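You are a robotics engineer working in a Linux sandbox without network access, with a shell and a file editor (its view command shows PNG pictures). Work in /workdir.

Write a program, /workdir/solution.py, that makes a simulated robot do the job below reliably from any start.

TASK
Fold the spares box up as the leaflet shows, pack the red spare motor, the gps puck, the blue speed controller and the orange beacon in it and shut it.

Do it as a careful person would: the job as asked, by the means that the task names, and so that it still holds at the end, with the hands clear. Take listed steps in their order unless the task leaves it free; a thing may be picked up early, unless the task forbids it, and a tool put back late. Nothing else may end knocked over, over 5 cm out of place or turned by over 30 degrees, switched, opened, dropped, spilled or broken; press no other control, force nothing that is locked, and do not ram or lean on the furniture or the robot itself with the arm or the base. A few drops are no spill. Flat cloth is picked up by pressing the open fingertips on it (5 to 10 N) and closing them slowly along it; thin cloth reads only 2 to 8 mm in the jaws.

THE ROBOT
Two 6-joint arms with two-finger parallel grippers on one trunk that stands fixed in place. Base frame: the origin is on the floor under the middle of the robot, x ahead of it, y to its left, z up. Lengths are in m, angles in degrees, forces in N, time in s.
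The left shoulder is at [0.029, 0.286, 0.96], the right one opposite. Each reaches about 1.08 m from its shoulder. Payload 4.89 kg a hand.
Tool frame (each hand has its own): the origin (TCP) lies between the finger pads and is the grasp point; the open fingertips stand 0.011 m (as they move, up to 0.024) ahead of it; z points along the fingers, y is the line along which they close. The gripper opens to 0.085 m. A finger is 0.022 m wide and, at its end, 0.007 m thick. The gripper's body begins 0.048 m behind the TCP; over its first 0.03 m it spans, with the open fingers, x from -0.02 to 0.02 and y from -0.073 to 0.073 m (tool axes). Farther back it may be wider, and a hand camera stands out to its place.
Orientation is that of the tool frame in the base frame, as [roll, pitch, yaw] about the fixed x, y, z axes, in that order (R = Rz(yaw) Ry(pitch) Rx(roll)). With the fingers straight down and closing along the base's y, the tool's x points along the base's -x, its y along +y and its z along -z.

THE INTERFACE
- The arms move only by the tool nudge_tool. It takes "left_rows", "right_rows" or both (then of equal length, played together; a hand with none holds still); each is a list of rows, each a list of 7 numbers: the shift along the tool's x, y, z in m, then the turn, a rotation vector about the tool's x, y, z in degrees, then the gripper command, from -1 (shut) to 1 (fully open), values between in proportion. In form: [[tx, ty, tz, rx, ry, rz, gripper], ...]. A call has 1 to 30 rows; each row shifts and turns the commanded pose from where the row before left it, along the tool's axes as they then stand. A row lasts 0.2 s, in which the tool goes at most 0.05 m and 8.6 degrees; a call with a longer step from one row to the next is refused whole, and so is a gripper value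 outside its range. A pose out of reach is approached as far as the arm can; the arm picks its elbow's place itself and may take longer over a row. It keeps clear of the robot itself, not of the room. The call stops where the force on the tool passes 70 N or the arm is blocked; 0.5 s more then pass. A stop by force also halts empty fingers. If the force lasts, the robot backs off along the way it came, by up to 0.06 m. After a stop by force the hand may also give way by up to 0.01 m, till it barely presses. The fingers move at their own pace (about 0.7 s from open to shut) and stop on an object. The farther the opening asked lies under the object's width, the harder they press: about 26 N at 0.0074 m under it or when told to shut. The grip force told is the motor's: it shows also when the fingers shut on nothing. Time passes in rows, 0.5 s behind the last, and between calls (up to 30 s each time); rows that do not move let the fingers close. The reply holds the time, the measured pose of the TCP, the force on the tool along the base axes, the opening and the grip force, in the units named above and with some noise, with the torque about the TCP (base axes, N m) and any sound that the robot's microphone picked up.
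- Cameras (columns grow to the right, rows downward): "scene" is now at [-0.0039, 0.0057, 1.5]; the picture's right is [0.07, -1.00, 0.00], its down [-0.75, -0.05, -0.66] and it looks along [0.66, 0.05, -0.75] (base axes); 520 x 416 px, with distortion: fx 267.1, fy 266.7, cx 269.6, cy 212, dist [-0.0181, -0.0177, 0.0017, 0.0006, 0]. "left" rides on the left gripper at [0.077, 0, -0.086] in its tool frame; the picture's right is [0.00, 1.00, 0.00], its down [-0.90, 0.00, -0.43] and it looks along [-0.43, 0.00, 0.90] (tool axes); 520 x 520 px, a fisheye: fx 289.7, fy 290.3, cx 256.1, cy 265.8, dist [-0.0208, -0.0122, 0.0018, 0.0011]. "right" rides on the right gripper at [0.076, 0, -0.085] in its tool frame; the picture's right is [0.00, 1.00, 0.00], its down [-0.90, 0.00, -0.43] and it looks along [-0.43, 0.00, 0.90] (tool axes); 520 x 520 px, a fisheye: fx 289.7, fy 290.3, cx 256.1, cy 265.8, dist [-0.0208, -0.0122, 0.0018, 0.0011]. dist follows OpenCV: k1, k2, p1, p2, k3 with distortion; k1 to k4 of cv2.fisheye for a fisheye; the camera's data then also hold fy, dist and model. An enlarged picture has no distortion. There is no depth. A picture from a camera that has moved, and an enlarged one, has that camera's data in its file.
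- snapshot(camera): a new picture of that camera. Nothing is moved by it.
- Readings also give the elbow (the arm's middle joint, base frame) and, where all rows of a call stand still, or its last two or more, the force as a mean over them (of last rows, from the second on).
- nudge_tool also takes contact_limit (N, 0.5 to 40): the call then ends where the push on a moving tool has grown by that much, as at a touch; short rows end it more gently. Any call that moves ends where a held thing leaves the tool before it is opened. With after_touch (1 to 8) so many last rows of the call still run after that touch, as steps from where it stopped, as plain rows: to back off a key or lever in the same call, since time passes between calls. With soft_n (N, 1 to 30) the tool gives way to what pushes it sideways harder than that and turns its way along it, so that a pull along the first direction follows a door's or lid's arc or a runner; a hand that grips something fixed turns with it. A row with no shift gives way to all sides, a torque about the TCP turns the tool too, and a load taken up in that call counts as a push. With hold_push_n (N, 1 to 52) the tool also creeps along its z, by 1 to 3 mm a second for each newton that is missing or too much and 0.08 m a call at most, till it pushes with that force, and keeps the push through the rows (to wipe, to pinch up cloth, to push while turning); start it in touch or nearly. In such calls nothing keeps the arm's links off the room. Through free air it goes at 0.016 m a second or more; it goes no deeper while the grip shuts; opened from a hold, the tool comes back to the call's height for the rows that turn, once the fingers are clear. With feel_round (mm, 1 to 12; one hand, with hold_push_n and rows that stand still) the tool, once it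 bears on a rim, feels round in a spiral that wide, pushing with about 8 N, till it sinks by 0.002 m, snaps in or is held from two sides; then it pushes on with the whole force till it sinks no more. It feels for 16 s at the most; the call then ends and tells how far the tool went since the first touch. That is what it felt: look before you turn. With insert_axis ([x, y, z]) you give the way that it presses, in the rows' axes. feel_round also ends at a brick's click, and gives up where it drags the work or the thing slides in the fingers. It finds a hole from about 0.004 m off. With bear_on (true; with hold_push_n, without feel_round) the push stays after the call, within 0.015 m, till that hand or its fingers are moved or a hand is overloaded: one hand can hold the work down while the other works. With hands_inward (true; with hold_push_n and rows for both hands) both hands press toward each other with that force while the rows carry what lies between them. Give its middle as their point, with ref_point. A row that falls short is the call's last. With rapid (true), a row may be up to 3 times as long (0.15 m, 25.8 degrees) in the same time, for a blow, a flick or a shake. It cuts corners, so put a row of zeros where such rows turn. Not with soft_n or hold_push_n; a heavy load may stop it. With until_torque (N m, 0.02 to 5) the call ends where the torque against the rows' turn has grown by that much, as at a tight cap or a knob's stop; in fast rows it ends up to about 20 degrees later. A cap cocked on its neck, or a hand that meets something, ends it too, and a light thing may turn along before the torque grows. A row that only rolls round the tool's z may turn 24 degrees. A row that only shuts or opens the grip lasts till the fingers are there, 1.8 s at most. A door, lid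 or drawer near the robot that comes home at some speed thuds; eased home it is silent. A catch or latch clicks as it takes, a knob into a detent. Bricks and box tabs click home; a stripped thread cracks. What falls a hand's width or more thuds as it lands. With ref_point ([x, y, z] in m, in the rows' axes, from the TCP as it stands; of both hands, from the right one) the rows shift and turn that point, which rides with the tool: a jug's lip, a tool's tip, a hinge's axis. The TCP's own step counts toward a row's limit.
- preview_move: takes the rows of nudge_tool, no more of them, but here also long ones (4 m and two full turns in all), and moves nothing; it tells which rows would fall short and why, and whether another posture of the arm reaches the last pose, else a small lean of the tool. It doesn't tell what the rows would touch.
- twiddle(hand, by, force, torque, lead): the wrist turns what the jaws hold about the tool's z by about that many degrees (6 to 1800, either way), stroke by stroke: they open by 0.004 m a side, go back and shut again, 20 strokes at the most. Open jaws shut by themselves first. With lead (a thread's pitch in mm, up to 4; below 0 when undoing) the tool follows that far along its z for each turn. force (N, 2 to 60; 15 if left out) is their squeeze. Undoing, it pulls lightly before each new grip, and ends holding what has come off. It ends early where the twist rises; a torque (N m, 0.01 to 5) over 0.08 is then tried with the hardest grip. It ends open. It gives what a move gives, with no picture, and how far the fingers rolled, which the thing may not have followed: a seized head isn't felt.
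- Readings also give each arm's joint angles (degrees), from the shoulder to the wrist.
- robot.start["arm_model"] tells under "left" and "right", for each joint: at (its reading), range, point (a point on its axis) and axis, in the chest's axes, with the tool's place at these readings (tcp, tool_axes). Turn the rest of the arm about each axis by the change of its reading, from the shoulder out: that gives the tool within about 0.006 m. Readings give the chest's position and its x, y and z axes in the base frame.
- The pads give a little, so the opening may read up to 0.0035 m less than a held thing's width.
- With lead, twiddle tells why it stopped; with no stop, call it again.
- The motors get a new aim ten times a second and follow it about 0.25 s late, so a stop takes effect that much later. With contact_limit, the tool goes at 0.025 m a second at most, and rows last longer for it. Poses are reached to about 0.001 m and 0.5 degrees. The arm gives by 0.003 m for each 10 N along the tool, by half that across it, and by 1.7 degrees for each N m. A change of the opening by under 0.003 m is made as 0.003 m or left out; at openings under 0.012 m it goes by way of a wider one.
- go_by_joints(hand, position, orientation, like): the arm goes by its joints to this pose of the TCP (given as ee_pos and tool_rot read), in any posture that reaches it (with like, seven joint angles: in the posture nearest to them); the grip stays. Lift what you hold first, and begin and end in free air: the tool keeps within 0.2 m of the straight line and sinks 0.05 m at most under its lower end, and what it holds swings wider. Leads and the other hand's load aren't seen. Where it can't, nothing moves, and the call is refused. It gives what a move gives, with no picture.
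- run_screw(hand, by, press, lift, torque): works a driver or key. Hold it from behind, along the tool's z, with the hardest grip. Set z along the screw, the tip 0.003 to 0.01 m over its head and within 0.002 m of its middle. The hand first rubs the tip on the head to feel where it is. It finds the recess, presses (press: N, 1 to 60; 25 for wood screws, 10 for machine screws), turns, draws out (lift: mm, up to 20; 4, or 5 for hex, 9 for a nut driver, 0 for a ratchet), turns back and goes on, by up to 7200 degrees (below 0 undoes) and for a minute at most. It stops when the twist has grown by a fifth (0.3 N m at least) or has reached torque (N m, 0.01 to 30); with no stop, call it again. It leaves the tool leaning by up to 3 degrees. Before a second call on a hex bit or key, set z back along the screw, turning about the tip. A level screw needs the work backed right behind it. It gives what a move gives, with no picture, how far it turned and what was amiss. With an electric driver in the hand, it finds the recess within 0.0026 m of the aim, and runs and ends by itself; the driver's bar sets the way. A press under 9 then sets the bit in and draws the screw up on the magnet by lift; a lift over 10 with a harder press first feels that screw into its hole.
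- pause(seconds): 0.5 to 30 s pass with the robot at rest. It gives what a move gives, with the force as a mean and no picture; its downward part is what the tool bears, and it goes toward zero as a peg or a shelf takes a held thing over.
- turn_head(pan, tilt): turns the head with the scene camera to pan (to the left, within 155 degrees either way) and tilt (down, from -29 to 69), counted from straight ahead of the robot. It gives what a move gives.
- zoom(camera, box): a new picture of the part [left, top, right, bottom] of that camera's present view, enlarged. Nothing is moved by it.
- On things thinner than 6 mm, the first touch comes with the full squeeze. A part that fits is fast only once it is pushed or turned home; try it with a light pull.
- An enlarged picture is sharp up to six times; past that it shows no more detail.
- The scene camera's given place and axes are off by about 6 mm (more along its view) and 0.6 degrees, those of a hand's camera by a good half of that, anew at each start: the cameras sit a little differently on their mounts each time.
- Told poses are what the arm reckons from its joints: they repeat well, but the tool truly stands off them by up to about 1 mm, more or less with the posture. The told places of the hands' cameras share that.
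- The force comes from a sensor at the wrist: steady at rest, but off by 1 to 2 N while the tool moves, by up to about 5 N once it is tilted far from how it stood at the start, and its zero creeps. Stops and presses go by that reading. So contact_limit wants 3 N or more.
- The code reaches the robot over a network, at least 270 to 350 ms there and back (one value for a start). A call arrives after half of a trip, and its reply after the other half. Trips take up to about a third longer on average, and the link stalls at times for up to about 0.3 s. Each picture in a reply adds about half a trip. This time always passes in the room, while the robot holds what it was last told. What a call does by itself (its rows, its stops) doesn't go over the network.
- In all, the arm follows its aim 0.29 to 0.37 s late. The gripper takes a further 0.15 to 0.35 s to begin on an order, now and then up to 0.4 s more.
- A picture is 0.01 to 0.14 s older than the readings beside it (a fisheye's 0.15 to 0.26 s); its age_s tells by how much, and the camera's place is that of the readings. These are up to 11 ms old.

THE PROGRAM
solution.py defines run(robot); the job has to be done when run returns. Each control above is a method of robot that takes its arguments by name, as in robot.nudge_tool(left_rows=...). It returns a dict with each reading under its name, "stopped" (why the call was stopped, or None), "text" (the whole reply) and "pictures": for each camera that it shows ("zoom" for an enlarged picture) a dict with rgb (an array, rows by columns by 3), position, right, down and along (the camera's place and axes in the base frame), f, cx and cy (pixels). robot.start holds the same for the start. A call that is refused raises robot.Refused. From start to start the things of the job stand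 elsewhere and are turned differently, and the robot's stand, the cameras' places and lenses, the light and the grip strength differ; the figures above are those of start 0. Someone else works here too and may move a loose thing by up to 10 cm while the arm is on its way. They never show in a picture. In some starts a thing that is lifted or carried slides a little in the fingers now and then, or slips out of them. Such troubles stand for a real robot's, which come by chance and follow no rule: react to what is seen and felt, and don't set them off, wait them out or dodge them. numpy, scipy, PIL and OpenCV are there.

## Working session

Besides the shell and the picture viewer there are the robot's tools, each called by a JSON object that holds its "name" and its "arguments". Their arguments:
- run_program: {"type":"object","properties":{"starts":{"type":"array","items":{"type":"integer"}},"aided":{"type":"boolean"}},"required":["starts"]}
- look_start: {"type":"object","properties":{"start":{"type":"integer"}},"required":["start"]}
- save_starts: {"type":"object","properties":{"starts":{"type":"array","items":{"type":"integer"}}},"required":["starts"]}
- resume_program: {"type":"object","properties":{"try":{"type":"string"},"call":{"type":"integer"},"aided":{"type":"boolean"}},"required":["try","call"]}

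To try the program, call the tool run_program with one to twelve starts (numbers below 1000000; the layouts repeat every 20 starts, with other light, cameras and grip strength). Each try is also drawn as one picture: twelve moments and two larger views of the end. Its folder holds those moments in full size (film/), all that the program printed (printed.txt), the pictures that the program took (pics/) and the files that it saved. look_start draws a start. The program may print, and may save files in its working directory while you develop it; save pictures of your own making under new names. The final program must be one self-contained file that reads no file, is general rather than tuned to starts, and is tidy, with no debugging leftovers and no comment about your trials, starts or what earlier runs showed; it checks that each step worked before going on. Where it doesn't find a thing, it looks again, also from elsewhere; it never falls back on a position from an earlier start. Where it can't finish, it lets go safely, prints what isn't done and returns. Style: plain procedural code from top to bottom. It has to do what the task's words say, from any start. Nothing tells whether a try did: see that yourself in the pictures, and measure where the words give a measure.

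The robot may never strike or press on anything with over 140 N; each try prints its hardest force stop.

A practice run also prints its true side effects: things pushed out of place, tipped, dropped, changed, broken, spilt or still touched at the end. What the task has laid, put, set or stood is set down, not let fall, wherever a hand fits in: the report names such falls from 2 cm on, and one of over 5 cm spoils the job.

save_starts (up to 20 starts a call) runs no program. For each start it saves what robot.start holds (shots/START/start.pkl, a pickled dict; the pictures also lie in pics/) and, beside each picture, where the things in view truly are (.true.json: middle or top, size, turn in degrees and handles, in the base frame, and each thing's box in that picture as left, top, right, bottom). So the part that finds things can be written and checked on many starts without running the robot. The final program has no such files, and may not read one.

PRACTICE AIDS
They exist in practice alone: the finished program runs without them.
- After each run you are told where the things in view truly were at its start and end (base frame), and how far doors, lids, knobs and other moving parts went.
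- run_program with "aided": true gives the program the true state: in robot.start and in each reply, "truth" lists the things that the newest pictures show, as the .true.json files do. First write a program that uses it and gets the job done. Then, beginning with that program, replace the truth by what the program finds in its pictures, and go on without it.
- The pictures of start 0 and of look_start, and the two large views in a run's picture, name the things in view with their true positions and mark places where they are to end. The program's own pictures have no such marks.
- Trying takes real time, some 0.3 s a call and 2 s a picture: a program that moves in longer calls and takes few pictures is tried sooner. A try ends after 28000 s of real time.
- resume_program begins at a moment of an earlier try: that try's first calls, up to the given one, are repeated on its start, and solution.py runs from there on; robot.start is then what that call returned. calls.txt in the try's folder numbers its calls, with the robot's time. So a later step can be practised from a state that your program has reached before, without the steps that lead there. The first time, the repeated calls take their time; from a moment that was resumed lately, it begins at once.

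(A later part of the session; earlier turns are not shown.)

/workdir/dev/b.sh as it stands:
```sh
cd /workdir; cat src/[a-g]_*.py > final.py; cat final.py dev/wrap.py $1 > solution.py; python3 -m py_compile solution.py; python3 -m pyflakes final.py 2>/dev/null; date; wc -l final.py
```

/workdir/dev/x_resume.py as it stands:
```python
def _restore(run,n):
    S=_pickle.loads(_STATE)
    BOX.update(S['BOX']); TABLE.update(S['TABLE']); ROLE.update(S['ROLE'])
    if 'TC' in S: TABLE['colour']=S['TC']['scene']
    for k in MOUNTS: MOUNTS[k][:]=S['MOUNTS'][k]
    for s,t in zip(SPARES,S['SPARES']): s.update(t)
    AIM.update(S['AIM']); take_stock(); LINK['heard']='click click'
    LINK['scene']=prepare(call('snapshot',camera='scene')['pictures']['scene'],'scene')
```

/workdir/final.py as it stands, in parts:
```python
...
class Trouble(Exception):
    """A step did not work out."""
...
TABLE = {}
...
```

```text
truly, at the start (base frame, m): spares box middle [0.502, -0.008, 0.741], turned 151.0 degrees; red spare motor middle [0.713, -0.204, 0.751], turned 39.0 degrees; spares box inside top [0.501, -0.009, 0.743], turned 151.0 degrees; gps puck middle [0.638, -0.186, 0.749], turned -41.0 degrees; blue speed controller middle [0.683, 0.219, 0.748], turned -36.0 degrees; orange beacon middle [0.708, 0.128, 0.749], turned 16.0 degrees; spares box inner wall middle [0.577, 0.13, 0.741], turned to 0.0 degrees (shut 90.0, open 0.0); spares box wall top middle [0.564, 0.106, 0.741], turned to -0.0 degrees (shut 90.0, open 0.0); spares box right front ear middle [0.449, 0.138, 0.741], turned to -0.0 degrees (shut 90.0, open 0.0); spares box front wall middle [0.55, 0.081, 0.741], turned to -0.0 degrees (shut 90.0, open 0.0); spares box right side middle [0.4, 0.048, 0.741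], turned to 0.0 degrees (shut 90.0, open 0.0); spares box left front ear middle [0.653, 0.027, 0.741], turned to -0.0 degrees (shut 90.0, open 0.0); spares box left lid wing middle [0.498, -0.234, 0.741], turned to 0.0 degrees (shut 90.0, open 0.0); spares box left back ear middle [0.555, -0.152, 0.741], turned to 0.0 degrees (shut 90.0, open 0.0); spares box lid middle [0.407, -0.181, 0.741], turned to 0.0 degrees (shut 90.0, open 0.0); spares box back wall middle [0.453, -0.096, 0.741], turned to -0.0 degrees (shut 90.0, open 0.0)
truly, at the end (base frame, m): spares box middle [0.508, 0.039, 0.741], turned 179.0 degrees; orange push-on propeller middle [0.507, 0.575, 0.761], turned 0.0 degrees; green push-on propeller middle [0.557, 0.575, 0.761], turned 0.0 degrees; green push-on propeller middle [0.607, 0.575, 0.761], turned 0.0 degrees; spares box wall top middle [0.509, 0.112, 0.791], turned to 87.7 degrees (shut 90.0, open 0.0); orange push-on propeller middle [0.657, 0.575, 0.761], turned 0.0 degrees; propeller board middle [0.647, 0.575, 0.754], turned -90.0 degrees; gold thumb nut middle [0.712, 0.515, 0.759], turned 90.0 degrees; spares box front wall middle [0.509, 0.116, 0.766], turned to 89.4 degrees (shut 90.0, open 0.0); spares box inner wall middle [0.509, 0.108, 0.767], turned to 91.4 degrees (shut 90.0, open 0.0); spares box lid flap middle [0.509, 0.104, 0.768], turned to 86.5 degrees (shut 90.0, open 0.0); gps mast middle [0.777, 0.517, 0.79], turned 90.0 degrees; gold thumb nut middle [0.712, 0.573, 0.759], turned 90.0 degrees; spares box lid middle [0.507, 0.032, 0.79], turned to 93.2 degrees (shut 90.0, open 0.0); spares box right side middle [0.416, 0.041, 0.766], turned to 89.6 degrees (shut 90.0, open 0.0); spares box right lid wing middle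 [0.424, 0.037, 0.771], turned to 100.9 degrees (shut 90.0, open 0.0)
truly, parts that move: spares box inner wall turns from 90 (shut) to 0 (open) degrees: 0 at the start, 0 to 108.9 on the way, 91.4 at the end; spares box wall top turns from 90 (shut) to 0 (open) degrees: -0 at the start, -0 to 98.5 on the way, 87.7 at the end; spares box right front ear turns from 90 (shut) to 0 (open) degrees: -0 at the start, -27.1 to 149.6 on the way, 89.6 at the end; spares box front wall turns from 90 (shut) to 0 (open) degrees: -0 at the start, -0.2 to 90.6 on the way, 89.4 at the end; spares box right side turns from 90 (shut) to 0 (open) degrees: 0 at the start, 0 to 145.9 on the way, 89.6 at the end; spares box left front ear turns from 90 (shut) to 0 (open) degrees: -0 at the start, -27.9 to 149.7 on the way, 89.6 at the end; spares box left lid wing turns from 90 (shut) to 0 (open) degrees: 0 at the start, 0 to 170.3 on the way, 100.7 at the end; spares box left back ear turns from 90 (shut) to 0 (open) degrees: 0 at the start, -27.9 to 150.9 on the way, 89.4 at the end

start 516: the program ran to its end; ended at 849 s after 364 calls; force stops 0; side effects: none; picture: runs/076_start516/film.png
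truly, at the start (base frame, m): spares box middle [0.478, -0.025, 0.741], turned -171.0 degrees; red spare motor middle [0.672, -0.267, 0.751], turned -15.0 degrees; spares box inside top [0.479, -0.026, 0.743], turned -171.0 degrees; gps puck middle [0.781, -0.37, 0.749], turned -140.0 degrees; blue speed controller middle [0.699, 0.09, 0.748], turned -141.0 degrees; orange beacon middle [0.695, -0.042, 0.749], turned 178.0 degrees; spares box left front ear middle [0.576, 0.095, 0.741], turned to -0.0 degrees (shut 90.0, open 0.0); spares box front wall middle [0.462, 0.075, 0.741], turned to -0.0 degrees (shut 90.0, open 0.0); spares box wall top middle [0.457, 0.103, 0.741], turned to -0.0 degrees (shut 90.0, open 0.0); spares box left side middle [0.593, -0.006, 0.741], turned to 0.0 degrees (shut 90.0, open 0.0); spares box inner wall middle [0.453, 0.13, 0.741], turned to -0.0 degrees (shut 90.0, open 0.0); spares box lid flap middle [0.526, -0.31, 0.741], turned to 0.0 degrees (shut 90.0, open 0.0); spares box left lid wing middle [0.616, -0.205, 0.741], turned to 0.0 degrees (shut 90.0, open 0.0); spares box left back ear middle [0.609, -0.105, 0.741], turned to 0.0 degrees (shut 90.0, open 0.0); spares box right front ear middle [0.347, 0.057, 0.741], turned to -0.0 degrees (shut 90.0, open 0.0); spares box lid middle [0.511, -0.219, 0.741], turned to 0.0 degrees (shut 90.0, open 0.0)
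truly, at the end (base frame, m): spares box middle [0.507, 0.028, 0.741], turned -179.0 degrees; orange push-on propeller middle [0.507, 0.575, 0.761], turned 0.0 degrees; green push-on propeller middle [0.557, 0.575, 0.761], turned 0.0 degrees; green push-on propeller middle [0.607, 0.575, 0.761], turned 0.0 degrees; orange push-on propeller middle [0.657, 0.575, 0.761], turned 0.0 degrees; propeller board middle [0.647, 0.575, 0.754], turned -90.0 degrees; spares box wall top middle [0.506, 0.102, 0.791], turned to 87.0 degrees (shut 90.0, open 0.0); gold thumb nut middle [0.712, 0.515, 0.759], turned 90.0 degrees; spares box front wall middle [0.506, 0.105, 0.766], turned to 89.4 degrees (shut 90.0, open 0.0); spares box inner wall middle [0.506, 0.098, 0.767], turned to 92.2 degrees (shut 90.0, open 0.0); spares box lid flap middle [0.506, 0.093, 0.769], turned to 86.5 degrees (shut 90.0, open 0.0); gps mast middle [0.777, 0.517, 0.79], turned 90.0 degrees; gold thumb nut middle [0.712, 0.573, 0.759], turned 90.0 degrees; spares box back wall middle [0.508, -0.05, 0.766], turned to 87.5 degrees (shut 90.0, open 0.0); spares box lid middle [0.507, 0.021, 0.79], turned to 93.2 degrees (shut 90.0, open 0.0); nose camera middle [0.777, 0.579, 0.763], turned -90.0 degrees
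truly, parts that move: spares box left front ear turns from 90 (shut) to 0 (open) degrees: -0 at the start, -27.8 to 152 on the way, 89.6 at the end; spares box front wall turns from 90 (shut) to 0 (open) degrees: -0 at the start, -0.2 to 90.6 on the way, 89.4 at the end; spares box wall top turns from 90 (shut) to 0 (open) degrees: -0 at the start, -0 to 98.5 on the way, 87 at the end; spares box left side turns from 90 (shut) to 0 (open) degrees: 0 at the start, 0 to 146.1 on the way, 89.3 at the end; spares box inner wall turns from 90 (shut) to 0 (open) degrees: -0 at the start, -0 to 108.7 on the way, 92.2 at the end; spares box lid flap turns from 90 (shut) to 0 (open) degrees: 0 at the start, 0 to 96.4 on the way, 86.5 at the end; spares box left lid wing turns from 90 (shut) to 0 (open) degrees: 0 at the start, 0 to 169.2 on the way, 100 at the end; spares box left back ear turns from 90 (shut) to 0 (open) degrees: 0 at the start, -27.8 to 149.6 on the way, 89.4 at the end

start 517: the program ran to its end; ended at 846 s after 370 calls; force stops 0; side effects: none; picture: runs/076_start517/film.png
truly, at the start (base frame, m): spares box middle [0.498, 0.089, 0.741], turned -166.0 degrees; red spare motor middle [0.705, -0.241, 0.751], turned 53.0 degrees; spares box inside top [0.499, 0.088, 0.743], turned -166.0 degrees; gps puck middle [0.762, -0.132, 0.749], turned -42.0 degrees; blue speed controller middle [0.546, 0.338, 0.748], turned 80.0 degrees; orange beacon middle [0.667, 0.279, 0.749], turned -153.0 degrees; spares box left lid wing middle [0.65, -0.079, 0.741], turned to 0.0 degrees (shut 90.0, open 0.0); spares box lid middle [0.546, -0.102, 0.741], turned to 0.0 degrees (shut 90.0, open 0.0); spares box lid flap middle [0.569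, -0.191, 0.741], turned to 0.0 degrees (shut 90.0, open 0.0); spares box inner wall middle [0.46, 0.241, 0.741], turned to -0.0 degrees (shut 90.0, open 0.0); spares box left back ear middle [0.635, 0.02, 0.741], turned to 0.0 degrees (shut 90.0, open 0.0); spares box wall top middle [0.467, 0.214, 0.741], turned to -0.0 degrees (shut 90.0, open 0.0); spares box left front ear middle [0.586, 0.217, 0.741], turned to -0.0 degrees (shut 90.0, open 0.0); spares box back wall middle [0.523, -0.009, 0.741], turned to -0.0 degrees (shut 90.0, open 0.0); spares box front wall middle [0.474, 0.187, 0.741], turned to -0.0 degrees (shut 90.0, open 0.0); spares box right lid wing middle [0.445, -0.131, 0.741], turned to 0.0 degrees (shut 90.0, open 0.0)
truly, at the end (base frame, m): spares box middle [0.524, 0.072, 0.741], turned -180.0 degrees; spares box inside top [0.524, 0.07, 0.743], turned -180.0 degrees; spares box wall top middle [0.524, 0.145, 0.791], turned to 87.7 degrees (shut 90.0, open 0.0); spares box front wall middle [0.524, 0.149, 0.766], turned to 89.4 degrees (shut 90.0, open 0.0); spares box inner wall middle [0.524, 0.142, 0.767], turned to 91.4 degrees (shut 90.0, open 0.0); spares box lid flap middle [0.524, 0.137, 0.768], turned to 86.2 degrees (shut 90.0, open 0.0); spares box lid middle [0.524, 0.065, 0.789], turned to 93.5 degrees (shut 90.0, open 0.0); spares box right side middle [0.432, 0.072, 0.766], turned to 89.4 degrees (shut 90.0, open 0.0); spares box right lid wing middle [0.44, 0.067, 0.771], turned to 100.5 degrees (shut 90.0, open 0.0); orange push-on propeller middle [0.557, 0.725, 0.761], turned 0.0 degrees; green push-on propeller middle [0.607, 0.725, 0.761], turned 0.0 degrees; spares box left side middle [0.615, 0.072, 0.766], turned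 to 89.4 degrees (shut 90.0, open 0.0)
truly, parts that move: spares box left lid wing turns from 90 (shut) to 0 (open) degrees: 0 at the start, 0 to 170.3 on the way, 100.8 at the end; spares box lid turns from 90 (shut) to 0 (open) degrees: 0 at the start, -0.1 to 93.5 on the way, 93.5 at the end; spares box lid flap turns from 90 (shut) to 0 (open) degrees: 0 at the start, 0 to 101.7 on the way, 86.2 at the end; spares box inner wall turns from 90 (shut) to 0 (open) degrees: -0 at the start, -0 to 108.9 on the way, 91.4 at the end; spares box left back ear turns from 90 (shut) to 0 (open) degrees: 0 at the start, -27.9 to 148.8 on the way, 89.4 at the end; spares box wall top turns from 90 (shut) to 0 (open) degrees: -0 at the start, -0 to 98.5 on the way, 87.7 at the end; spares box left front ear turns from 90 (shut) to 0 (open) degrees: -0 at the start, -27.9 to 151.3 on the way, 89.6 at the end; spares box back wall turns from 90 (shut) to 0 (open) degrees: -0 at the start, -0.6 to 90.5 on the way, 87.5 at the end
While packing: the grip missed the blue speed controller.

start 518: the program ran to its end; ended at 927 s after 429 calls; force stops 0; side effects: none; picture: runs/076_start518/film.png
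truly, at the start (base frame, m): spares box middle [0.47, -0.013, 0.741], turned 156.0 degrees; red spare motor middle [0.388, -0.366, 0.751], turned -54.0 degrees; spares box inside top [0.469, -0.014, 0.743], turned 156.0 degrees; gps puck middle [0.576, -0.315, 0.749], turned 17.0 degrees; blue speed controller middle [0.61, 0.181, 0.748], turned 76.0 degrees; orange beacon middle [0.388, 0.194, 0.749], turned -146.0 degrees; spares box inner wall middle [0.533, 0.131, 0.741], turned to -0.0 degrees (shut 90.0, open 0.0); spares box wall top middle [0.522, 0.106, 0.741], turned to -0.0 degrees (shut 90.0, open 0.0); spares box front wall middle [0.511, 0.08, 0.741], turned to -0.0 degrees (shut 90.0, open 0.0); spares box left front ear middle [0.617, 0.034, 0.741], turned to -0.0 degrees (shut 90.0, open 0.0); spares box right front ear middle [0.405, 0.128, 0.741], turned to -0.0 degrees (shut 90.0, open 0.0); spares box left side middle [0.576, -0.06, 0.741], turned to 0.0 degrees (shut 90.0, open 0.0); spares box left lid wing middle [0.485, -0.239, 0.741], turned to 0.0 degrees (shut 90.0, open 0.0); spares box right side middle [0.363, 0.035, 0.741], turned to 0.0 degrees (shut 90.0, open 0.0); spares box lid flap middle [0.353, -0.276, 0.741], turned to 0.0 degrees (shut 90.0, open 0.0); spares box left back ear middle [0.535, -0.152, 0.741], turned to 0.0 degrees (shut 90.0, open 0.0)
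truly, at the end (base frame, m): spares box middle [0.511, 0.03, 0.741], turned 179.0 degrees; orange push-on propeller middle [0.507, 0.575, 0.761], turned 0.0 degrees; green push-on propeller middle [0.557, 0.575, 0.761], turned 0.0 degrees; green push-on propeller middle [0.607, 0.575, 0.761], turned 0.0 degrees; orange push-on propeller middle [0.657, 0.575, 0.761], turned 0.0 degrees; propeller board middle [0.647, 0.575, 0.754], turned -90.0 degrees; spares box wall top middle [0.512, 0.104, 0.791], turned to 87.7 degrees (shut 90.0, open 0.0); gold thumb nut middle [0.712, 0.515, 0.759], turned 90.0 degrees; spares box front wall middle [0.512, 0.107, 0.766], turned to 89.4 degrees (shut 90.0, open 0.0); spares box inner wall middle [0.512, 0.1, 0.767], turned to 91.5 degrees (shut 90.0, open 0.0); spares box lid flap middle [0.512, 0.095, 0.77], turned to 86.8 degrees (shut 90.0, open 0.0); gps mast middle [0.777, 0.517, 0.79], turned 90.0 degrees; spares box back wall middle [0.511, -0.047, 0.766], turned to 87.5 degrees (shut 90.0, open 0.0); spares box lid middle [0.511, 0.023, 0.79], turned to 92.9 degrees (shut 90.0, open 0.0); spares box right side middle [0.42, 0.031, 0.766], turned to 89.3 degrees (shut 90.0, open 0.0); spares box right lid wing middle [0.427, 0.027, 0.772], turned to 99.5 degrees (shut 90.0, open 0.0)
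truly, parts that move: spares box inner wall turns from 90 (shut) to 0 (open) degrees: -0 at the start, -0 to 108.9 on the way, 91.5 at the end; spares box wall top turns from 90 (shut) to 0 (open) degrees: -0 at the start, -0 to 98.5 on the way, 87.7 at the end; spares box front wall turns from 90 (shut) to 0 (open) degrees: -0 at the start, -0.2 to 90.6 on the way, 89.4 at the end; spares box left front ear turns from 90 (shut) to 0 (open) degrees: -0 at the start, -27.9 to 151.2 on the way, 89.6 at the end; spares box right front ear turns from 90 (shut) to 0 (open) degrees: -0 at the start, -26.3 to 150.1 on the way, 89.6 at the end; spares box left side turns from 90 (shut) to 0 (open) degrees: 0 at the start, 0 to 146.4 on the way, 89.3 at the end; spares box left lid wing turns from 90 (shut) to 0 (open) degrees: 0 at the start, 0 to 169.2 on the way, 100 at the end; spares box right side turns from 90 (shut) to 0 (open) degrees: 0 at the start, 0 to 145.6 on the way, 89.3 at the end

start 519: the program ran to its end; ended at 858 s after 374 calls; force stops 0; side effects: none; picture: runs/076_start519/film.png
truly, at the start (base frame, m): spares box middle [0.555, 0.049, 0.741], turned 159.0 degrees; red spare motor middle [0.76, -0.301, 0.751], turned 37.0 degrees; spares box inside top [0.554, 0.048, 0.743], turned 159.0 degrees; gps puck middle [0.498, -0.318, 0.749], turned 129.0 degrees; blue speed controller middle [0.767, 0.253, 0.748], turned -25.0 degrees; orange beacon middle [0.664, 0.276, 0.749], turned 19.0 degrees; spares box inner wall middle [0.612, 0.195, 0.741], turned to -0.0 degrees (shut 90.0, open 0.0); spares box wall top middle [0.602, 0.17, 0.741], turned to -0.0 degrees (shut 90.0, open 0.0); spares box front wall middle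 [0.592, 0.144, 0.741], turned to -0.0 degrees (shut 90.0, open 0.0); spares box left front ear middle [0.7, 0.102, 0.741], turned to -0.0 degrees (shut 90.0, open 0.0); spares box right front ear middle [0.484, 0.187, 0.741], turned to -0.0 degrees (shut 90.0, open 0.0); spares box left lid wing middle [0.58, -0.176, 0.741], turned to 0.0 degrees (shut 90.0, open 0.0); spares box left back ear middle [0.626, -0.087, 0.741], turned to 0.0 degrees (shut 90.0, open 0.0); spares box lid middle [0.483, -0.134, 0.741], turned to -0.0 degrees (shut 90.0, open 0.0); spares box left side middle [0.663, 0.007, 0.741], turned to 0.0 degrees (shut 90.0, open 0.0); spares box right side middle [0.447, 0.092, 0.741], turned to 0.0 degrees (shut 90.0, open 0.0)
truly, at the end (base frame, m): spares box inside top [0.579, 0.053, 0.743], turned 180.0 degrees; spares box wall top middle [0.579, 0.128, 0.791], turned to 87.1 degrees (shut 90.0, open 0.0); spares box front wall middle [0.579, 0.131, 0.766], turned to 89.4 degrees (shut 90.0, open 0.0); spares box inner wall middle [0.579, 0.124, 0.767], turned to 92.0 degrees (shut 90.0, open 0.0); spares box lid flap middle [0.579, 0.12, 0.769], turned to 86.5 degrees (shut 90.0, open 0.0); orange push-on propeller middle [0.607, 0.675, 0.761], turned 0.0 degrees; spares box right side middle [0.487, 0.055, 0.766], turned to 89.3 degrees (shut 90.0, open 0.0); green push-on propeller middle [0.657, 0.675, 0.761], turned 0.0 degrees; spares box right lid wing middle [0.495, 0.051, 0.771], turned to 99.3 degrees (shut 90.0, open 0.0); spares box lid middle [0.579, 0.047, 0.79], turned to 93.2 degrees (shut 90.0, open 0.0)
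truly, parts that move: spares box inner wall turns from 90 (shut) to 0 (open) degrees: -0 at the start, -0 to 108.5 on the way, 92 at the end; spares box wall top turns from 90 (shut) to 0 (open) degrees: -0 at the start, -0 to 98.6 on the way, 87.1 at the end; spares box front wall turns from 90 (shut) to 0 (open) degrees: -0 at the start, -0.2 to 90.6 on the way, 89.4 at the end; spares box left front ear turns from 90 (shut) to 0 (open) degrees: -0 at the start, -22.6 to 150.9 on the way, 89.6 at the end; spares box right front ear turns from 90 (shut) to 0 (open) degrees: -0 at the start, -26.1 to 149.3 on the way, 89.6 at the end; spares box left lid wing turns from 90 (shut) to 0 (open) degrees: 0 at the start, 0 to 170.8 on the way, 100.8 at the end; spares box left back ear turns from 90 (shut) to 0 (open) degrees: 0 at the start, -22.6 to 148.7 on the way, 89.4 at the end; spares box lid turns from 90 (shut) to 0 (open) degrees: -0 at the start, -0.1 to 93.2 on the way, 93.2 at the end

start 522: the program ran to its end; ended at 794 s after 348 calls; force stops 0; side effects: none; picture: runs/076_start522/film.png
truly, at the start (base frame, m): spares box middle [0.529, 0.071, 0.741], turned -176.0 degrees; red spare motor middle [0.662, -0.229, 0.751], turned 39.0 degrees; spares box inside top [0.529, 0.069, 0.743], turned -176.0 degrees; gps puck middle [0.754, -0.094, 0.749], turned -155.0 degrees; blue speed controller middle [0.755, 0.121, 0.748], turned 7.0 degrees; orange beacon middle [0.639, 0.31, 0.749], turned -103.0 degrees; spares box inner wall middle [0.519, 0.227, 0.741], turned to 0.0 degrees (shut 90.0, open 0.0); spares box wall top middle [0.521, 0.2, 0.741], turned to -0.0 degrees (shut 90.0, open 0.0); spares box left front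 ear middle [0.638, 0.18, 0.741], turned to -0.0 degrees (shut 90.0, open 0.0); spares box front wall middle [0.523, 0.172, 0.741], turned to -0.0 degrees (shut 90.0, open 0.0); spares box left lid wing middle [0.647, -0.122, 0.741], turned to 0.0 degrees (shut 90.0, open 0.0); spares box lid flap middle [0.548, -0.217, 0.741], turned to 0.0 degrees (shut 90.0, open 0.0); spares box left side middle [0.645, 0.078, 0.741], turned to 0.0 degrees (shut 90.0, open 0.0); spares box right front ear middle [0.407, 0.166, 0.741], turned to -0.0 degrees (shut 90.0, open 0.0); spares box lid middle [0.542, -0.126, 0.741], turned to 0.0 degrees (shut 90.0, open 0.0); spares box right side middle [0.413, 0.063, 0.741], turned to 0.0 degrees (shut 90.0, open 0.0)
truly, at the end (base frame, m): spares box middle [0.526, 0.069, 0.741], turned -180.0 degrees; spares box inside top [0.526, 0.067, 0.743], turned -180.0 degrees; spares box wall top middle [0.526, 0.143, 0.791], turned to 87.5 degrees (shut 90.0, open 0.0); spares box front wall middle [0.526, 0.146, 0.766], turned to 89.4 degrees (shut 90.0, open 0.0); spares box inner wall middle [0.526, 0.139, 0.767], turned to 91.6 degrees (shut 90.0, open 0.0); spares box lid flap middle [0.526, 0.134, 0.769], turned to 86.5 degrees (shut 90.0, open 0.0); spares box lid middle [0.526, 0.062, 0.79], turned to 93.1 degrees (shut 90.0, open 0.0); spares box right side middle [0.434, 0.069, 0.766], turned to 89.5 degrees (shut 90.0, open 0.0); spares box right lid wing middle [0.443, 0.064, 0.771], turned to 101.1 degrees (shut 90.0, open 0.0); orange push-on propeller middle [0.557, 0.725, 0.761], turned 0.0 degrees; green push-on propeller middle [0.607, 0.725, 0.761], turned 0.0 degrees; spares box left side middle [0.618, 0.069, 0.766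], turned to 89.5 degrees (shut 90.0, open 0.0)
truly, parts that move: spares box inner wall turns from 90 (shut) to 0 (open) degrees: 0 at the start, 0 to 108.2 on the way, 91.6 at the end; spares box wall top turns from 90 (shut) to 0 (open) degrees: -0 at the start, -0 to 98.6 on the way, 87.5 at the end; spares box left front ear turns from 90 (shut) to 0 (open) degrees: -0 at the start, -24.5 to 148 on the way, 89.6 at the end; spares box front wall turns from 90 (shut) to 0 (open) degrees: -0 at the start, -0.2 to 90.6 on the way, 89.4 at the end; spares box left lid wing turns from 90 (shut) to 0 (open) degrees: 0 at the start, 0 to 169.8 on the way, 100.5 at the end; spares box lid flap turns from 90 (shut) to 0 (open) degrees: 0 at the start, 0 to 99.1 on the way, 86.5 at the end; spares box left side turns from 90 (shut) to 0 (open) degrees: 0 at the start, 0 to 145 on the way, 89.5 at the end; spares box right front ear turns from 90 (shut) to 0 (open) degrees: -0 at the start, -24.5 to 148.6 on the way, 89.6 at the end

start 526: the program ran to its end; ended at 950 s after 436 calls; force stops 0; side effects: none; picture: runs/076_start526/film.png
truly, at the start (base frame, m): spares box middle [0.461, -0.039, 0.741], turned 149.0 degrees; red spare motor middle [0.598, -0.256, 0.751], turned -74.0 degrees; spares box inside top [0.461, -0.041, 0.743], turned 149.0 degrees; gps puck middle [0.732, -0.276, 0.749], turned 4.0 degrees; blue speed controller middle [0.605, 0.256, 0.748], turned 28.0 degrees; orange beacon middle [0.663, 0.155, 0.749], turned 29.0 degrees; light switch rocker middle [0.986, -0.45, 1.193], turned to 7.0 degrees (shut -7.0, open 7.0); spares box inner wall middle [0.543, 0.095, 0.741], turned to -0.0 degrees (shut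 90.0, open 0.0); spares box wall top middle [0.529, 0.071, 0.741], turned to -0.0 degrees (shut 90.0, open 0.0); spares box front wall middle [0.514, 0.047, 0.741], turned to -0.0 degrees (shut 90.0, open 0.0); box leaflet middle [0.858, -0.015, 0.873], turned -86.0 degrees; spares box left front ear middle [0.614, -0.012, 0.741], turned to -0.0 degrees (shut 90.0, open 0.0); spares box right front ear middle [0.416, 0.109, 0.741], turned to -0.0 degrees (shut 90.0, open 0.0); spares box left lid wing middle [0.447, -0.265, 0.741], turned to 0.0 degrees (shut 90.0, open 0.0); spares box left back ear middle [0.508, -0.186, 0.741], turned to 0.0 degrees (shut 90.0, open 0.0); gps mast middle [0.777, 0.517, 0.79], turned 90.0 degrees
truly, at the end (base frame, m): spares box middle [0.512, 0.031, 0.741], turned 179.0 degrees; orange push-on propeller middle [0.507, 0.575, 0.761], turned 0.0 degrees; green push-on propeller middle [0.557, 0.575, 0.761], turned 0.0 degrees; green push-on propeller middle [0.607, 0.575, 0.761], turned 0.0 degrees; orange push-on propeller middle [0.657, 0.575, 0.761], turned 0.0 degrees; propeller board middle [0.647, 0.575, 0.754], turned -90.0 degrees; spares box wall top middle [0.513, 0.105, 0.791], turned to 87.5 degrees (shut 90.0, open 0.0); gold thumb nut middle [0.712, 0.515, 0.759], turned 90.0 degrees; spares box front wall middle [0.513, 0.108, 0.766], turned to 89.4 degrees (shut 90.0, open 0.0); spares box inner wall middle [0.513, 0.101, 0.767], turned to 91.7 degrees (shut 90.0, open 0.0); spares box lid flap middle [0.513, 0.096, 0.769], turned to 86.7 degrees (shut 90.0, open 0.0); gps mast middle [0.777, 0.517, 0.79], turned 90.0 degrees; gold thumb nut middle [0.712, 0.573, 0.759], turned 90.0 degrees; spares box back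 wall middle [0.511, -0.046, 0.766], turned to 87.5 degrees (shut 90.0, open 0.0); spares box lid middle [0.512, 0.024, 0.79], turned to 93.0 degrees (shut 90.0, open 0.0); spares box right side middle [0.42, 0.033, 0.766], turned to 89.5 degrees (shut 90.0, open 0.0)
truly, parts that move: light switch rocker turns from -7 (shut) to 7 (open) degrees: 7 at the start, 7 to 7 on the way, 7 at the end; spares box inner wall turns from 90 (shut) to 0 (open) degrees: -0 at the start, -0 to 108.7 on the way, 91.7 at the end; spares box wall top turns from 90 (shut) to 0 (open) degrees: -0 at the start, -0 to 98.6 on the way, 87.5 at the end; spares box front wall turns from 90 (shut) to 0 (open) degrees: -0 at the start, -0.2 to 90.6 on the way, 89.4 at the end; spares box left front ear turns from 90 (shut) to 0 (open) degrees: -0 at the start, -25.2 to 150.7 on the way, 89.6 at the end; spares box right front ear turns from 90 (shut) to 0 (open) degrees: -0 at the start, -25.4 to 150.7 on the way, 89.6 at the end; spares box left lid wing turns from 90 (shut) to 0 (open) degrees: 0 at the start, 0 to 168.9 on the way, 99.7 at the end; spares box left back ear turns from 90 (shut) to 0 (open) degrees: 0 at the start, -25.1 to 145.7 on the way, 89.4 at the end

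start 530: the program ran to its end; ended at 650 s after 302 calls; force stops 0; side effects: none; picture: runs/076_start530/film.png
truly, at the start (base frame, m): spares box middle [0.6, 0.118, 0.741], turned -166.0 degrees; red spare motor middle [0.47, -0.176, 0.751], turned 29.0 degrees; spares box inside top [0.6, 0.117, 0.743], turned -166.0 degrees; gps puck middle [0.548, -0.283, 0.749], turned 141.0 degrees; blue speed controller middle [0.792, 0.065, 0.748], turned 31.0 degrees; orange beacon middle [0.722, 0.332, 0.749], turned -89.0 degrees; spares box lid flap middle [0.67, -0.162, 0.741], turned to 0.0 degrees (shut 90.0, open 0.0); spares box front wall middle [0.575, 0.217, 0.741], turned to -0.0 degrees (shut 90.0, open 0.0); spares box wall top middle [0.568, 0.244, 0.741], turned to -0.0 degrees (shut 90.0, open 0.0); spares box right front ear middle [0.462, 0.19, 0.741], turned to -0.0 degrees (shut 90.0, open 0.0); spares box inner wall middle [0.562, 0.27, 0.741], turned to 0.0 degrees (shut 90.0, open 0.0); spares box right side middle [0.487, 0.09, 0.741], turned to 0.0 degrees (shut 90.0, open 0.0); spares box left front ear middle [0.687, 0.246, 0.741], turned to -0.0 degrees (shut 90.0, open 0.0); spares box lid middle [0.647, -0.073, 0.741], turned to 0.0 degrees (shut 90.0, open 0.0); spares box left side middle [0.712, 0.147, 0.741], turned to 0.0 degrees (shut 90.0, open 0.0); spares box right lid wing middle [0.546, -0.102, 0.741], turned to 0.0 degrees (shut 90.0, open 0.0)
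truly, at the end (base frame, m): spares box middle [0.577, 0.105, 0.741], turned 179.0 degrees; red spare motor middle [0.448, -0.231, 0.751], turned 29.0 degrees; spares box inside top [0.577, 0.103, 0.743], turned 179.0 degrees; gps puck middle [0.548, -0.283, 0.749], turned 141.0 degrees; blue speed controller middle [0.72, -0.246, 0.748], turned 32.0 degrees; orange beacon middle [0.722, 0.332, 0.749], turned -89.0 degrees; spares box lid flap middle [0.574, -0.15, 0.857], turned to 1.3 degrees (shut 90.0, open 0.0); spares box wall top middle [0.578, 0.178, 0.791], turned to 87.7 degrees (shut 90.0, open 0.0); spares box front wall middle [0.578, 0.182, 0.766], turned to 89.4 degrees (shut 90.0, open 0.0); spares box inner wall middle [0.578, 0.175, 0.767], turned to 91.4 degrees (shut 90.0, open 0.0); spares box right side middle [0.486, 0.106, 0.766], turned to 89.8 degrees (shut 90.0, open 0.0); spares box right lid wing middle [0.492, -0.065, 0.824], turned to 100.9 degrees (shut 90.0, open 0.0); orange push-on propeller middle [0.607, 0.675, 0.761], turned 0.0 degrees; spares box lid middle [0.575, -0.073, 0.807], turned to -0.9 degrees (shut 90.0, open 0.0); green push-on propeller middle [0.657, 0.675, 0.761], turned 0.0 degrees; spares box left lid wing middle [0.659, -0.067, 0.824], turned to 101.0 degrees (shut 90.0, open 0.0)
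truly, parts that move: spares box lid flap turns from 90 (shut) to 0 (open) degrees: 0 at the start, 0 to 1.3 on the way, 1.3 at the end; spares box front wall turns from 90 (shut) to 0 (open) degrees: -0 at the start, -0.2 to 90.6 on the way, 89.4 at the end; spares box wall top turns from 90 (shut) to 0 (open) degrees: -0 at the start, -0 to 98.4 on the way, 87.7 at the end; spares box right front ear turns from 90 (shut) to 0 (open) degrees: -0 at the start, -27.9 to 149.4 on the way, 89.6 at the end; spares box inner wall turns from 90 (shut) to 0 (open) degrees: 0 at the start, 0 to 108.4 on the way, 91.4 at the end; spares box right side turns from 90 (shut) to 0 (open) degrees: 0 at the start, 0 to 146.7 on the way, 89.8 at the end; spares box left front ear turns from 90 (shut) to 0 (open) degrees: -0 at the start, -27.9 to 150.3 on the way, 89.6 at the end; spares box lid turns from 90 (shut) to 0 (open) degrees: 0 at the start, -0.9 to 0.8 on the way, -0.9 at the end
While trying to fold the lid's flap: the card did not stand against the finger.
While checking: the box is not to be seen.
It did not work to fold the lid's flap.
While trying to fold the lid's flap: the box is not to be seen.
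While checking: the box is not to be seen.
It did not work to fold the lid's flap.
While trying to fold the lid's flap: the box is not to be seen.
While checking: the box is not to be seen.
It did not work to fold the lid's flap.
While trying to fold the lid's flap: the box is not to be seen.
While checking: the box is not to be seen.
It did not work to fold the lid's flap.
Stopped: could not fold the lid's flap. Not done: fold the lid, pack the spares, shut the box.

start 534: the program ran to its end; ended at 895 s after 407 calls; force stops 0; side effects: none; picture: runs/076_start534/film.png
truly, at the start (base frame, m): spares box middle [0.47, 0.108, 0.741], turned -164.0 degrees; red spare motor middle [0.415, -0.203, 0.751], turned -156.0 degrees; spares box inside top [0.47, 0.106, 0.743], turned -164.0 degrees; gps puck middle [0.704, -0.019, 0.749], turned -48.0 degrees; blue speed controller middle [0.432, 0.338, 0.748], turned -117.0 degrees; orange beacon middle [0.587, 0.343, 0.749], turned 146.0 degrees; spares box left lid wing middle [0.626, -0.057, 0.741], turned to 0.0 degrees (shut 90.0, open 0.0); box leaflet middle [0.868, -0.02, 0.873], turned -89.0 degrees; spares box lid flap middle [0.548, -0.17, 0.741], turned to 0.0 degrees (shut 90.0, open 0.0); spares box lid middle [0.523, -0.082, 0.741], turned to 0.0 degrees (shut 90.0, open 0.0); spares box left back ear middle [0.609, 0.042, 0.741], turned to 0.0 degrees (shut 90.0, open 0.0); spares box left front ear middle [0.554, 0.238, 0.741], turned to -0.0 degrees (shut 90.0, open 0.0); spares box back wall middle [0.497, 0.01, 0.741], turned to -0.0 degrees (shut 90.0, open 0.0); spares box inner wall middle [0.428, 0.259, 0.741], turned to -0.0 degrees (shut 90.0, open 0.0);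 spares box wall top middle [0.435, 0.232, 0.741], turned to -0.0 degrees (shut 90.0, open 0.0); spares box front wall middle [0.442, 0.205, 0.741], turned to -0.0 degrees (shut 90.0, open 0.0)
truly, at the end (base frame, m): spares box middle [0.51, 0.067, 0.741], turned -180.0 degrees; spares box wall top middle [0.51, 0.141, 0.791], turned to 87.5 degrees (shut 90.0, open 0.0); spares box front wall middle [0.51, 0.144, 0.766], turned to 89.4 degrees (shut 90.0, open 0.0); spares box inner wall middle [0.51, 0.137, 0.767], turned to 91.6 degrees (shut 90.0, open 0.0); spares box lid flap middle [0.51, 0.132, 0.769], turned to 86.5 degrees (shut 90.0, open 0.0); spares box lid middle [0.51, 0.06, 0.79], turned to 93.2 degrees (shut 90.0, open 0.0); spares box right lid wing middle [0.427, 0.062, 0.771], turned to 101.4 degrees (shut 90.0, open 0.0); spares box right side middle [0.418, 0.067, 0.766], turned to 89.4 degrees (shut 90.0, open 0.0); orange push-on propeller middle [0.507, 0.725, 0.761], turned 0.0 degrees; green push-on propeller middle [0.557, 0.725, 0.761], turned 0.0 degrees; spares box left lid wing middle [0.594, 0.063, 0.771], turned to 100.4 degrees (shut 90.0, open 0.0); green push-on propeller middle [0.607, 0.725, 0.761], turned 0.0 degrees; spares box left side middle [0.602, 0.067, 0.766], turned to 89.7 degrees (shut 90.0, open 0.0)
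truly, parts that move: spares box left lid wing turns from 90 (shut) to 0 (open) degrees: 0 at the start, 0 to 169.4 on the way, 100.4 at the end; spares box lid flap turns from 90 (shut) to 0 (open) degrees: 0 at the start, 0 to 100.9 on the way, 86.5 at the end; spares box lid turns from 90 (shut) to 0 (open) degrees: 0 at the start, -0.1 to 93.2 on the way, 93.2 at the end; spares box left back ear turns from 90 (shut) to 0 (open) degrees: 0 at the start, -27.9 to 148.7 on the way, 89.4 at the end; spares box left front ear turns from 90 (shut) to 0 (open) degrees: -0 at the start, -27.9 to 148.3 on the way, 89.6 at the end; spares box back wall turns from 90 (shut) to 0 (open) degrees: -0 at the start, -0.5 to 90.5 on the way, 87.5 at the end; spares box inner wall turns from 90 (shut) to 0 (open) degrees: -0 at the start, -0 to 108.9 on the way, 91.6 at the end; spares box wall top turns from 90 (shut) to 0 (open) degrees: -0 at the start, -0 to 98.5 on the way, 87.5 at the end
While making room: the grip missed the red spare motor.
While packing: stopped in row 8 (right hand): the held thing left the tool.
While packing: stopped in row 7 (right hand): the held thing left the tool.
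```

View /workdir/runs/076_start530/film.png

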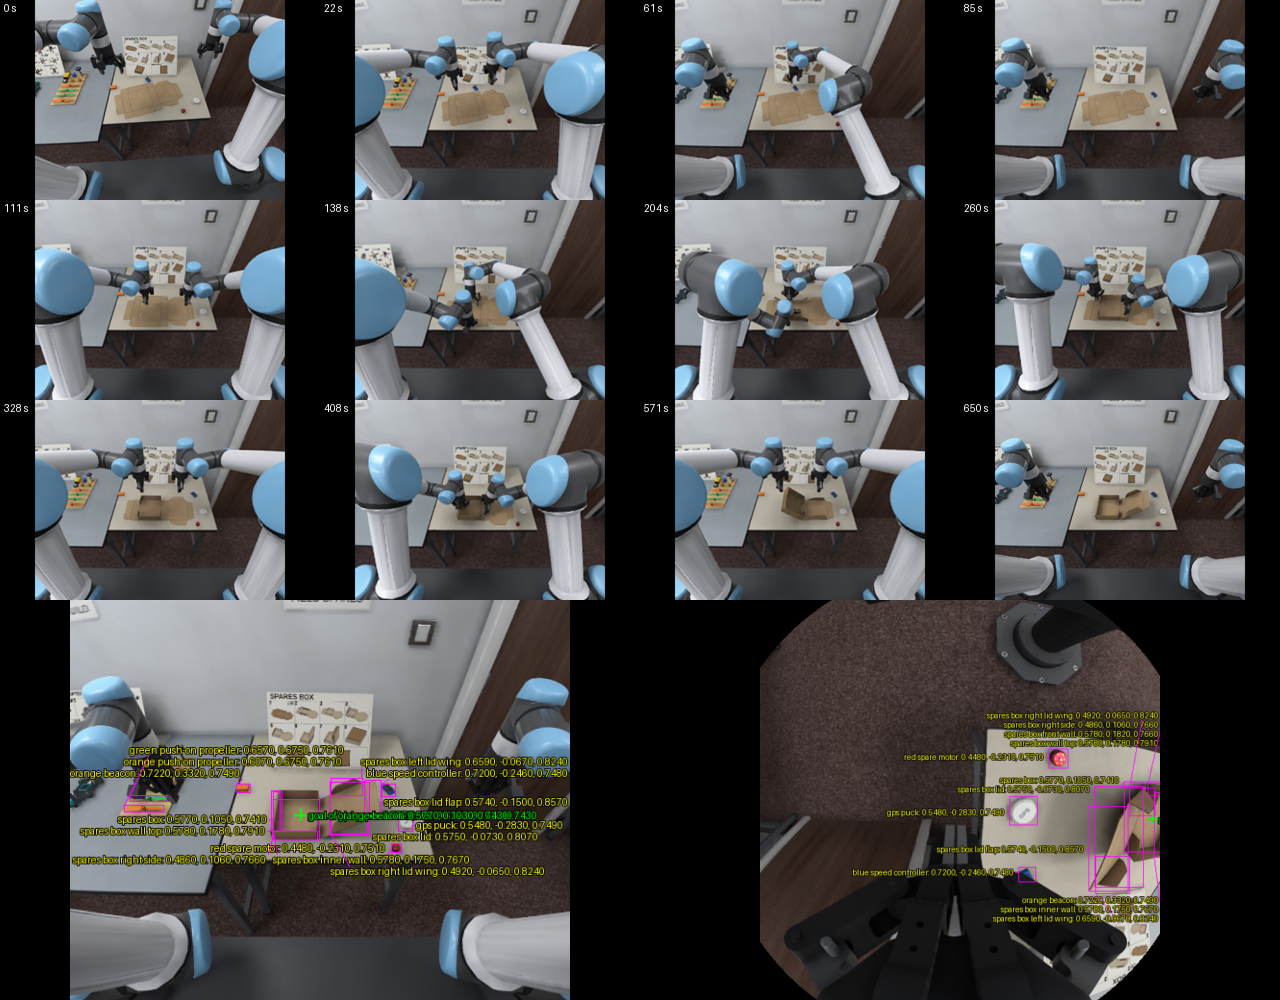

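```bash
cd /workdir; ls runs/076_start530 runs/076_start530/pics | head -150 | tr '\n' ' '; echo; sed -n 255,302p runs/076_start530/calls.txt | cut -c1-200; cat dev/mk.sh
```

```text
runs/076_start530: calls.txt film film.png pics printed.txt solution.py  runs/076_start530/pics: 000_left.json 000_left.png 000_right.json 000_right.png 000_scene.json 000_scene.png 003_scene.json 003_scene.png 004_zoom.json 004_zoom.png 006_zoom.json 006_zoom.png 012_left.json 012_left.png 013_right.json 013_right.png 016_left.json 016_left.png 017_right.json 017_right.png 018_zoom.json 018_zoom.png 021_zoom.json 021_zoom.png 023_zoom.json 023_zoom.png 026_right.json 026_right.png 039_zoom.json 039_zoom.png 042_right.json 042_right.png 055_zoom.json 055_zoom.png 057_zoom.json 057_zoom.png 059_zoom.json 059_zoom.png 066_zoom.json 066_zoom.png 067_zoom.json 067_zoom.png 069_zoom.json 069_zoom.png 076_zoom.json 076_zoom.png 077_zoom.json 077_zoom.png 080_left.json 080_left.png 081_right.json 081_right.png 083_left.json 083_left.png 084_right.json 084_right.png 085_zoom.json 085_zoom.png 088_zoom.json 088_zoom.png 106_zoom.json 106_zoom.png 107_left.json 107_left.png 109_right.json 109_right.png 111_zoom.json 111_zoom.png 128_zoom.json 128_zoom.png 129_left.json 129_left.png 130_right.json 130_right.png 133_zoom.json 133_zoom.png 152_zoom.json 152_zoom.png 153_left.json 153_left.png 154_right.json 154_right.png 157_zoom.json 157_zoom.png 176_zoom.json 176_zoom.png 177_left.json 177_left.png 178_right.json 178_right.png 180_zoom.json 180_zoom.png 201_zoom.json 201_zoom.png 202_left.json 202_left.png 203_right.json 203_right.png 205_zoom.json 205_zoom.png 228_zoom.json 228_zoom.png 229_left.json 229_left.png 230_right.json 230_right.png 233_zoom.json 233_zoom.png 238_zoom.json 238_zoom.png 239_left.json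 239_left.png 240_right.json 240_right.png 242_zoom.json 242_zoom.png 256_zoom.json 256_zoom.png 257_left.json 257_left.png 258_right.json 258_right.png 261_zoom.json 261_zoom.png 277_zoom.json 277_zoom.png 278_left.json 278_left.png 279_right.json 279_right.png 281_zoom.json 281_zoom.png 299_zoom.json 299_zoom.png 300_left.json 300_left.png 301_right.json 301_right.png 303_zoom.json 303_zoom.png 320_zoom.json 
255 572.3 s snapshot
256 572.9 s snapshot
257 575.9 s nudge_tool
258 576.2 s zoom
259 578.5 s nudge_tool
260 581.0 s nudge_tool
261 582.9 s nudge_tool
262 584.7 s nudge_tool
263 587.1 s nudge_tool
264 589.3 s nudge_tool
265 591.4 s nudge_tool
266 593.3 s nudge_tool
267 595.0 s nudge_tool
268 597.4 s nudge_tool
269 599.2 s nudge_tool
270 601.0 s nudge_tool
271 602.8 s nudge_tool
272 604.3 s nudge_tool
273 608.3 s nudge_tool
274 608.6 s zoom
275 609.2 s snapshot
276 609.7 s snapshot
277 610.5 s zoom
278 614.6 s nudge_tool
279 615.0 s zoom
280 615.7 s zoom
281 619.9 s nudge_tool
282 620.4 s zoom
283 620.9 s snapshot
284 621.6 s snapshot
285 622.4 s zoom
286 626.5 s nudge_tool
287 626.8 s zoom
288 627.6 s zoom
289 631.8 s nudge_tool
290 632.2 s zoom
291 632.8 s snapshot
292 633.3 s snapshot
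293 634.1 s zoom
294 638.1 s nudge_tool
295 638.6 s zoom
296 639.3 s zoom
297 643.6 s nudge_tool
298 644.0 s zoom
299 644.5 s snapshot
300 645.1 s snapshot
301 645.9 s zoom
302 650.1 s nudge_tool
mk () 
{ 
    python3 -c "print('_STATE=',open('runs/$1/st_$2.pkl','rb').read())" > /tmp/st.py;
    cat /tmp/st.py dev/x_resume.py $3 > /tmp/x.py;
    sh dev/b.sh /tmp/x.py
}
```

```bash
cd /workdir; cat > /tmp/x1.py <<'EOF'

def fold_tray(_f0=fold_tray):
    if TABLE['near'] < 380:
        raise Trouble('enough')
    _f0()
def pack_spares():
    raise Trouble('enough')
EOF
sh dev/b.sh /tmp/x1.py; cat dev/x_resume.py; cat dev/s.py; sed -n 20,75p runs/076_start514/calls.txt | tr '\n' ';'
```

```text
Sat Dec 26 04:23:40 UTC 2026
1441 final.py
def _restore(run,n):
    S=_pickle.loads(_STATE)
    BOX.update(S['BOX']); TABLE.update(S['TABLE']); ROLE.update(S['ROLE'])
    if 'TC' in S: TABLE['colour']=S['TC']['scene']
    for k in MOUNTS: MOUNTS[k][:]=S['MOUNTS'][k]
    for s,t in zip(SPARES,S['SPARES']): s.update(t)
    AIM.update(S['AIM']); take_stock(); LINK['heard']='click click'
    LINK['scene']=prepare(call('snapshot',camera='scene')['pictures']['scene'],'scene')
#!/usr/bin/env python3
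"""short digest of a run's log: surveyed angles (estimate/truth), prints, troubles, large forces"""
import sys,re
for d in sys.argv[1:]:
    d=d if '/' in d else '/workdir/runs/'+d
    out=[]
    for l in open(d+'/log.txt'):
        n=l.split()[0][1:]
        if 'SURVEY' in l:
            names=eval(re.search(r'SURVEY (\[.*?\])',l).group(1)); s=''
            for x in names:
                x={'floor':'tilt'}.get(x,x.replace(' ear','E')); m=re.search(' '+re.escape(x)+r' (\S+)',l[l.index(' q'):]); s+=' %s %s'%(x,m.group(1) if m else '0')
            m=re.search(r'max (\S+)',l); out.append('%s:%s %s%s'%(n,s,re.search(r' (q\S+)',l).group(1),' e'+m.group(1) if m else ''))
        elif 'PRINT' in l: out.append(n+': '+l[l.index('PRINT')+6:].strip()[:110])
        elif 'heard' in l: out.append(n+': '+l[l.index('heard'):].split(' in ')[0])
        elif 'Error' in l: out.append(l.strip())
        elif 'CALIB' in l: out.append(n+': CAL '+l[l.index('at'):].strip())
    print('==',d.split('/')[-1],' | '.join(out))
20 37.3 s nudge_tool;21 37.6 s snapshot;22 39.1 s nudge_tool;23 42.9 s nudge_tool;24 45.7 s nudge_tool;25 47.7 s nudge_tool;26 49.5 s pause;27 52.1 s nudge_tool;28 54.3 s nudge_tool;29 55.9 s nudge_tool;30 58.7 s nudge_tool;31 59.1 s zoom;32 59.8 s zoom;33 64.0 s nudge_tool;34 64.3 s zoom;35 65.9 s nudge_tool;36 67.7 s nudge_tool;37 70.8 s nudge_tool;38 75.4 s nudge_tool;39 76.7 s turn_head;40 77.1 s snapshot;41 77.6 s zoom;42 81.2 s nudge_tool;43 81.6 s zoom;44 83.0 s nudge_tool;45 87.1 s nudge_tool;46 91.1 s nudge_tool;47 91.5 s snapshot;48 92.1 s snapshot;49 96.3 s nudge_tool;50 96.6 s snapshot;51 97.2 s snapshot;52 97.7 s zoom;53 102.3 s nudge_tool;54 102.8 s zoom;55 104.6 s nudge_tool;56 105.0 s zoom;57 105.6 s zoom;58 109.7 s nudge_tool;59 110.0 s zoom;60 111.6 s nudge_tool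;61 113.4 s nudge_tool;62 116.0 s nudge_tool;63 118.0 s nudge_tool;64 118.4 s zoom;65 119.0 s zoom;66 120.8 s nudge_tool;67 121.2 s zoom;68 122.8 s nudge_tool;69 124.6 s nudge_tool;70 126.4 s nudge_tool;71 128.4 s nudge_tool;72 128.8 s zoom;73 129.4 s zoom;74 134.2 s nudge_tool;75 134.6 s snapshot;
```

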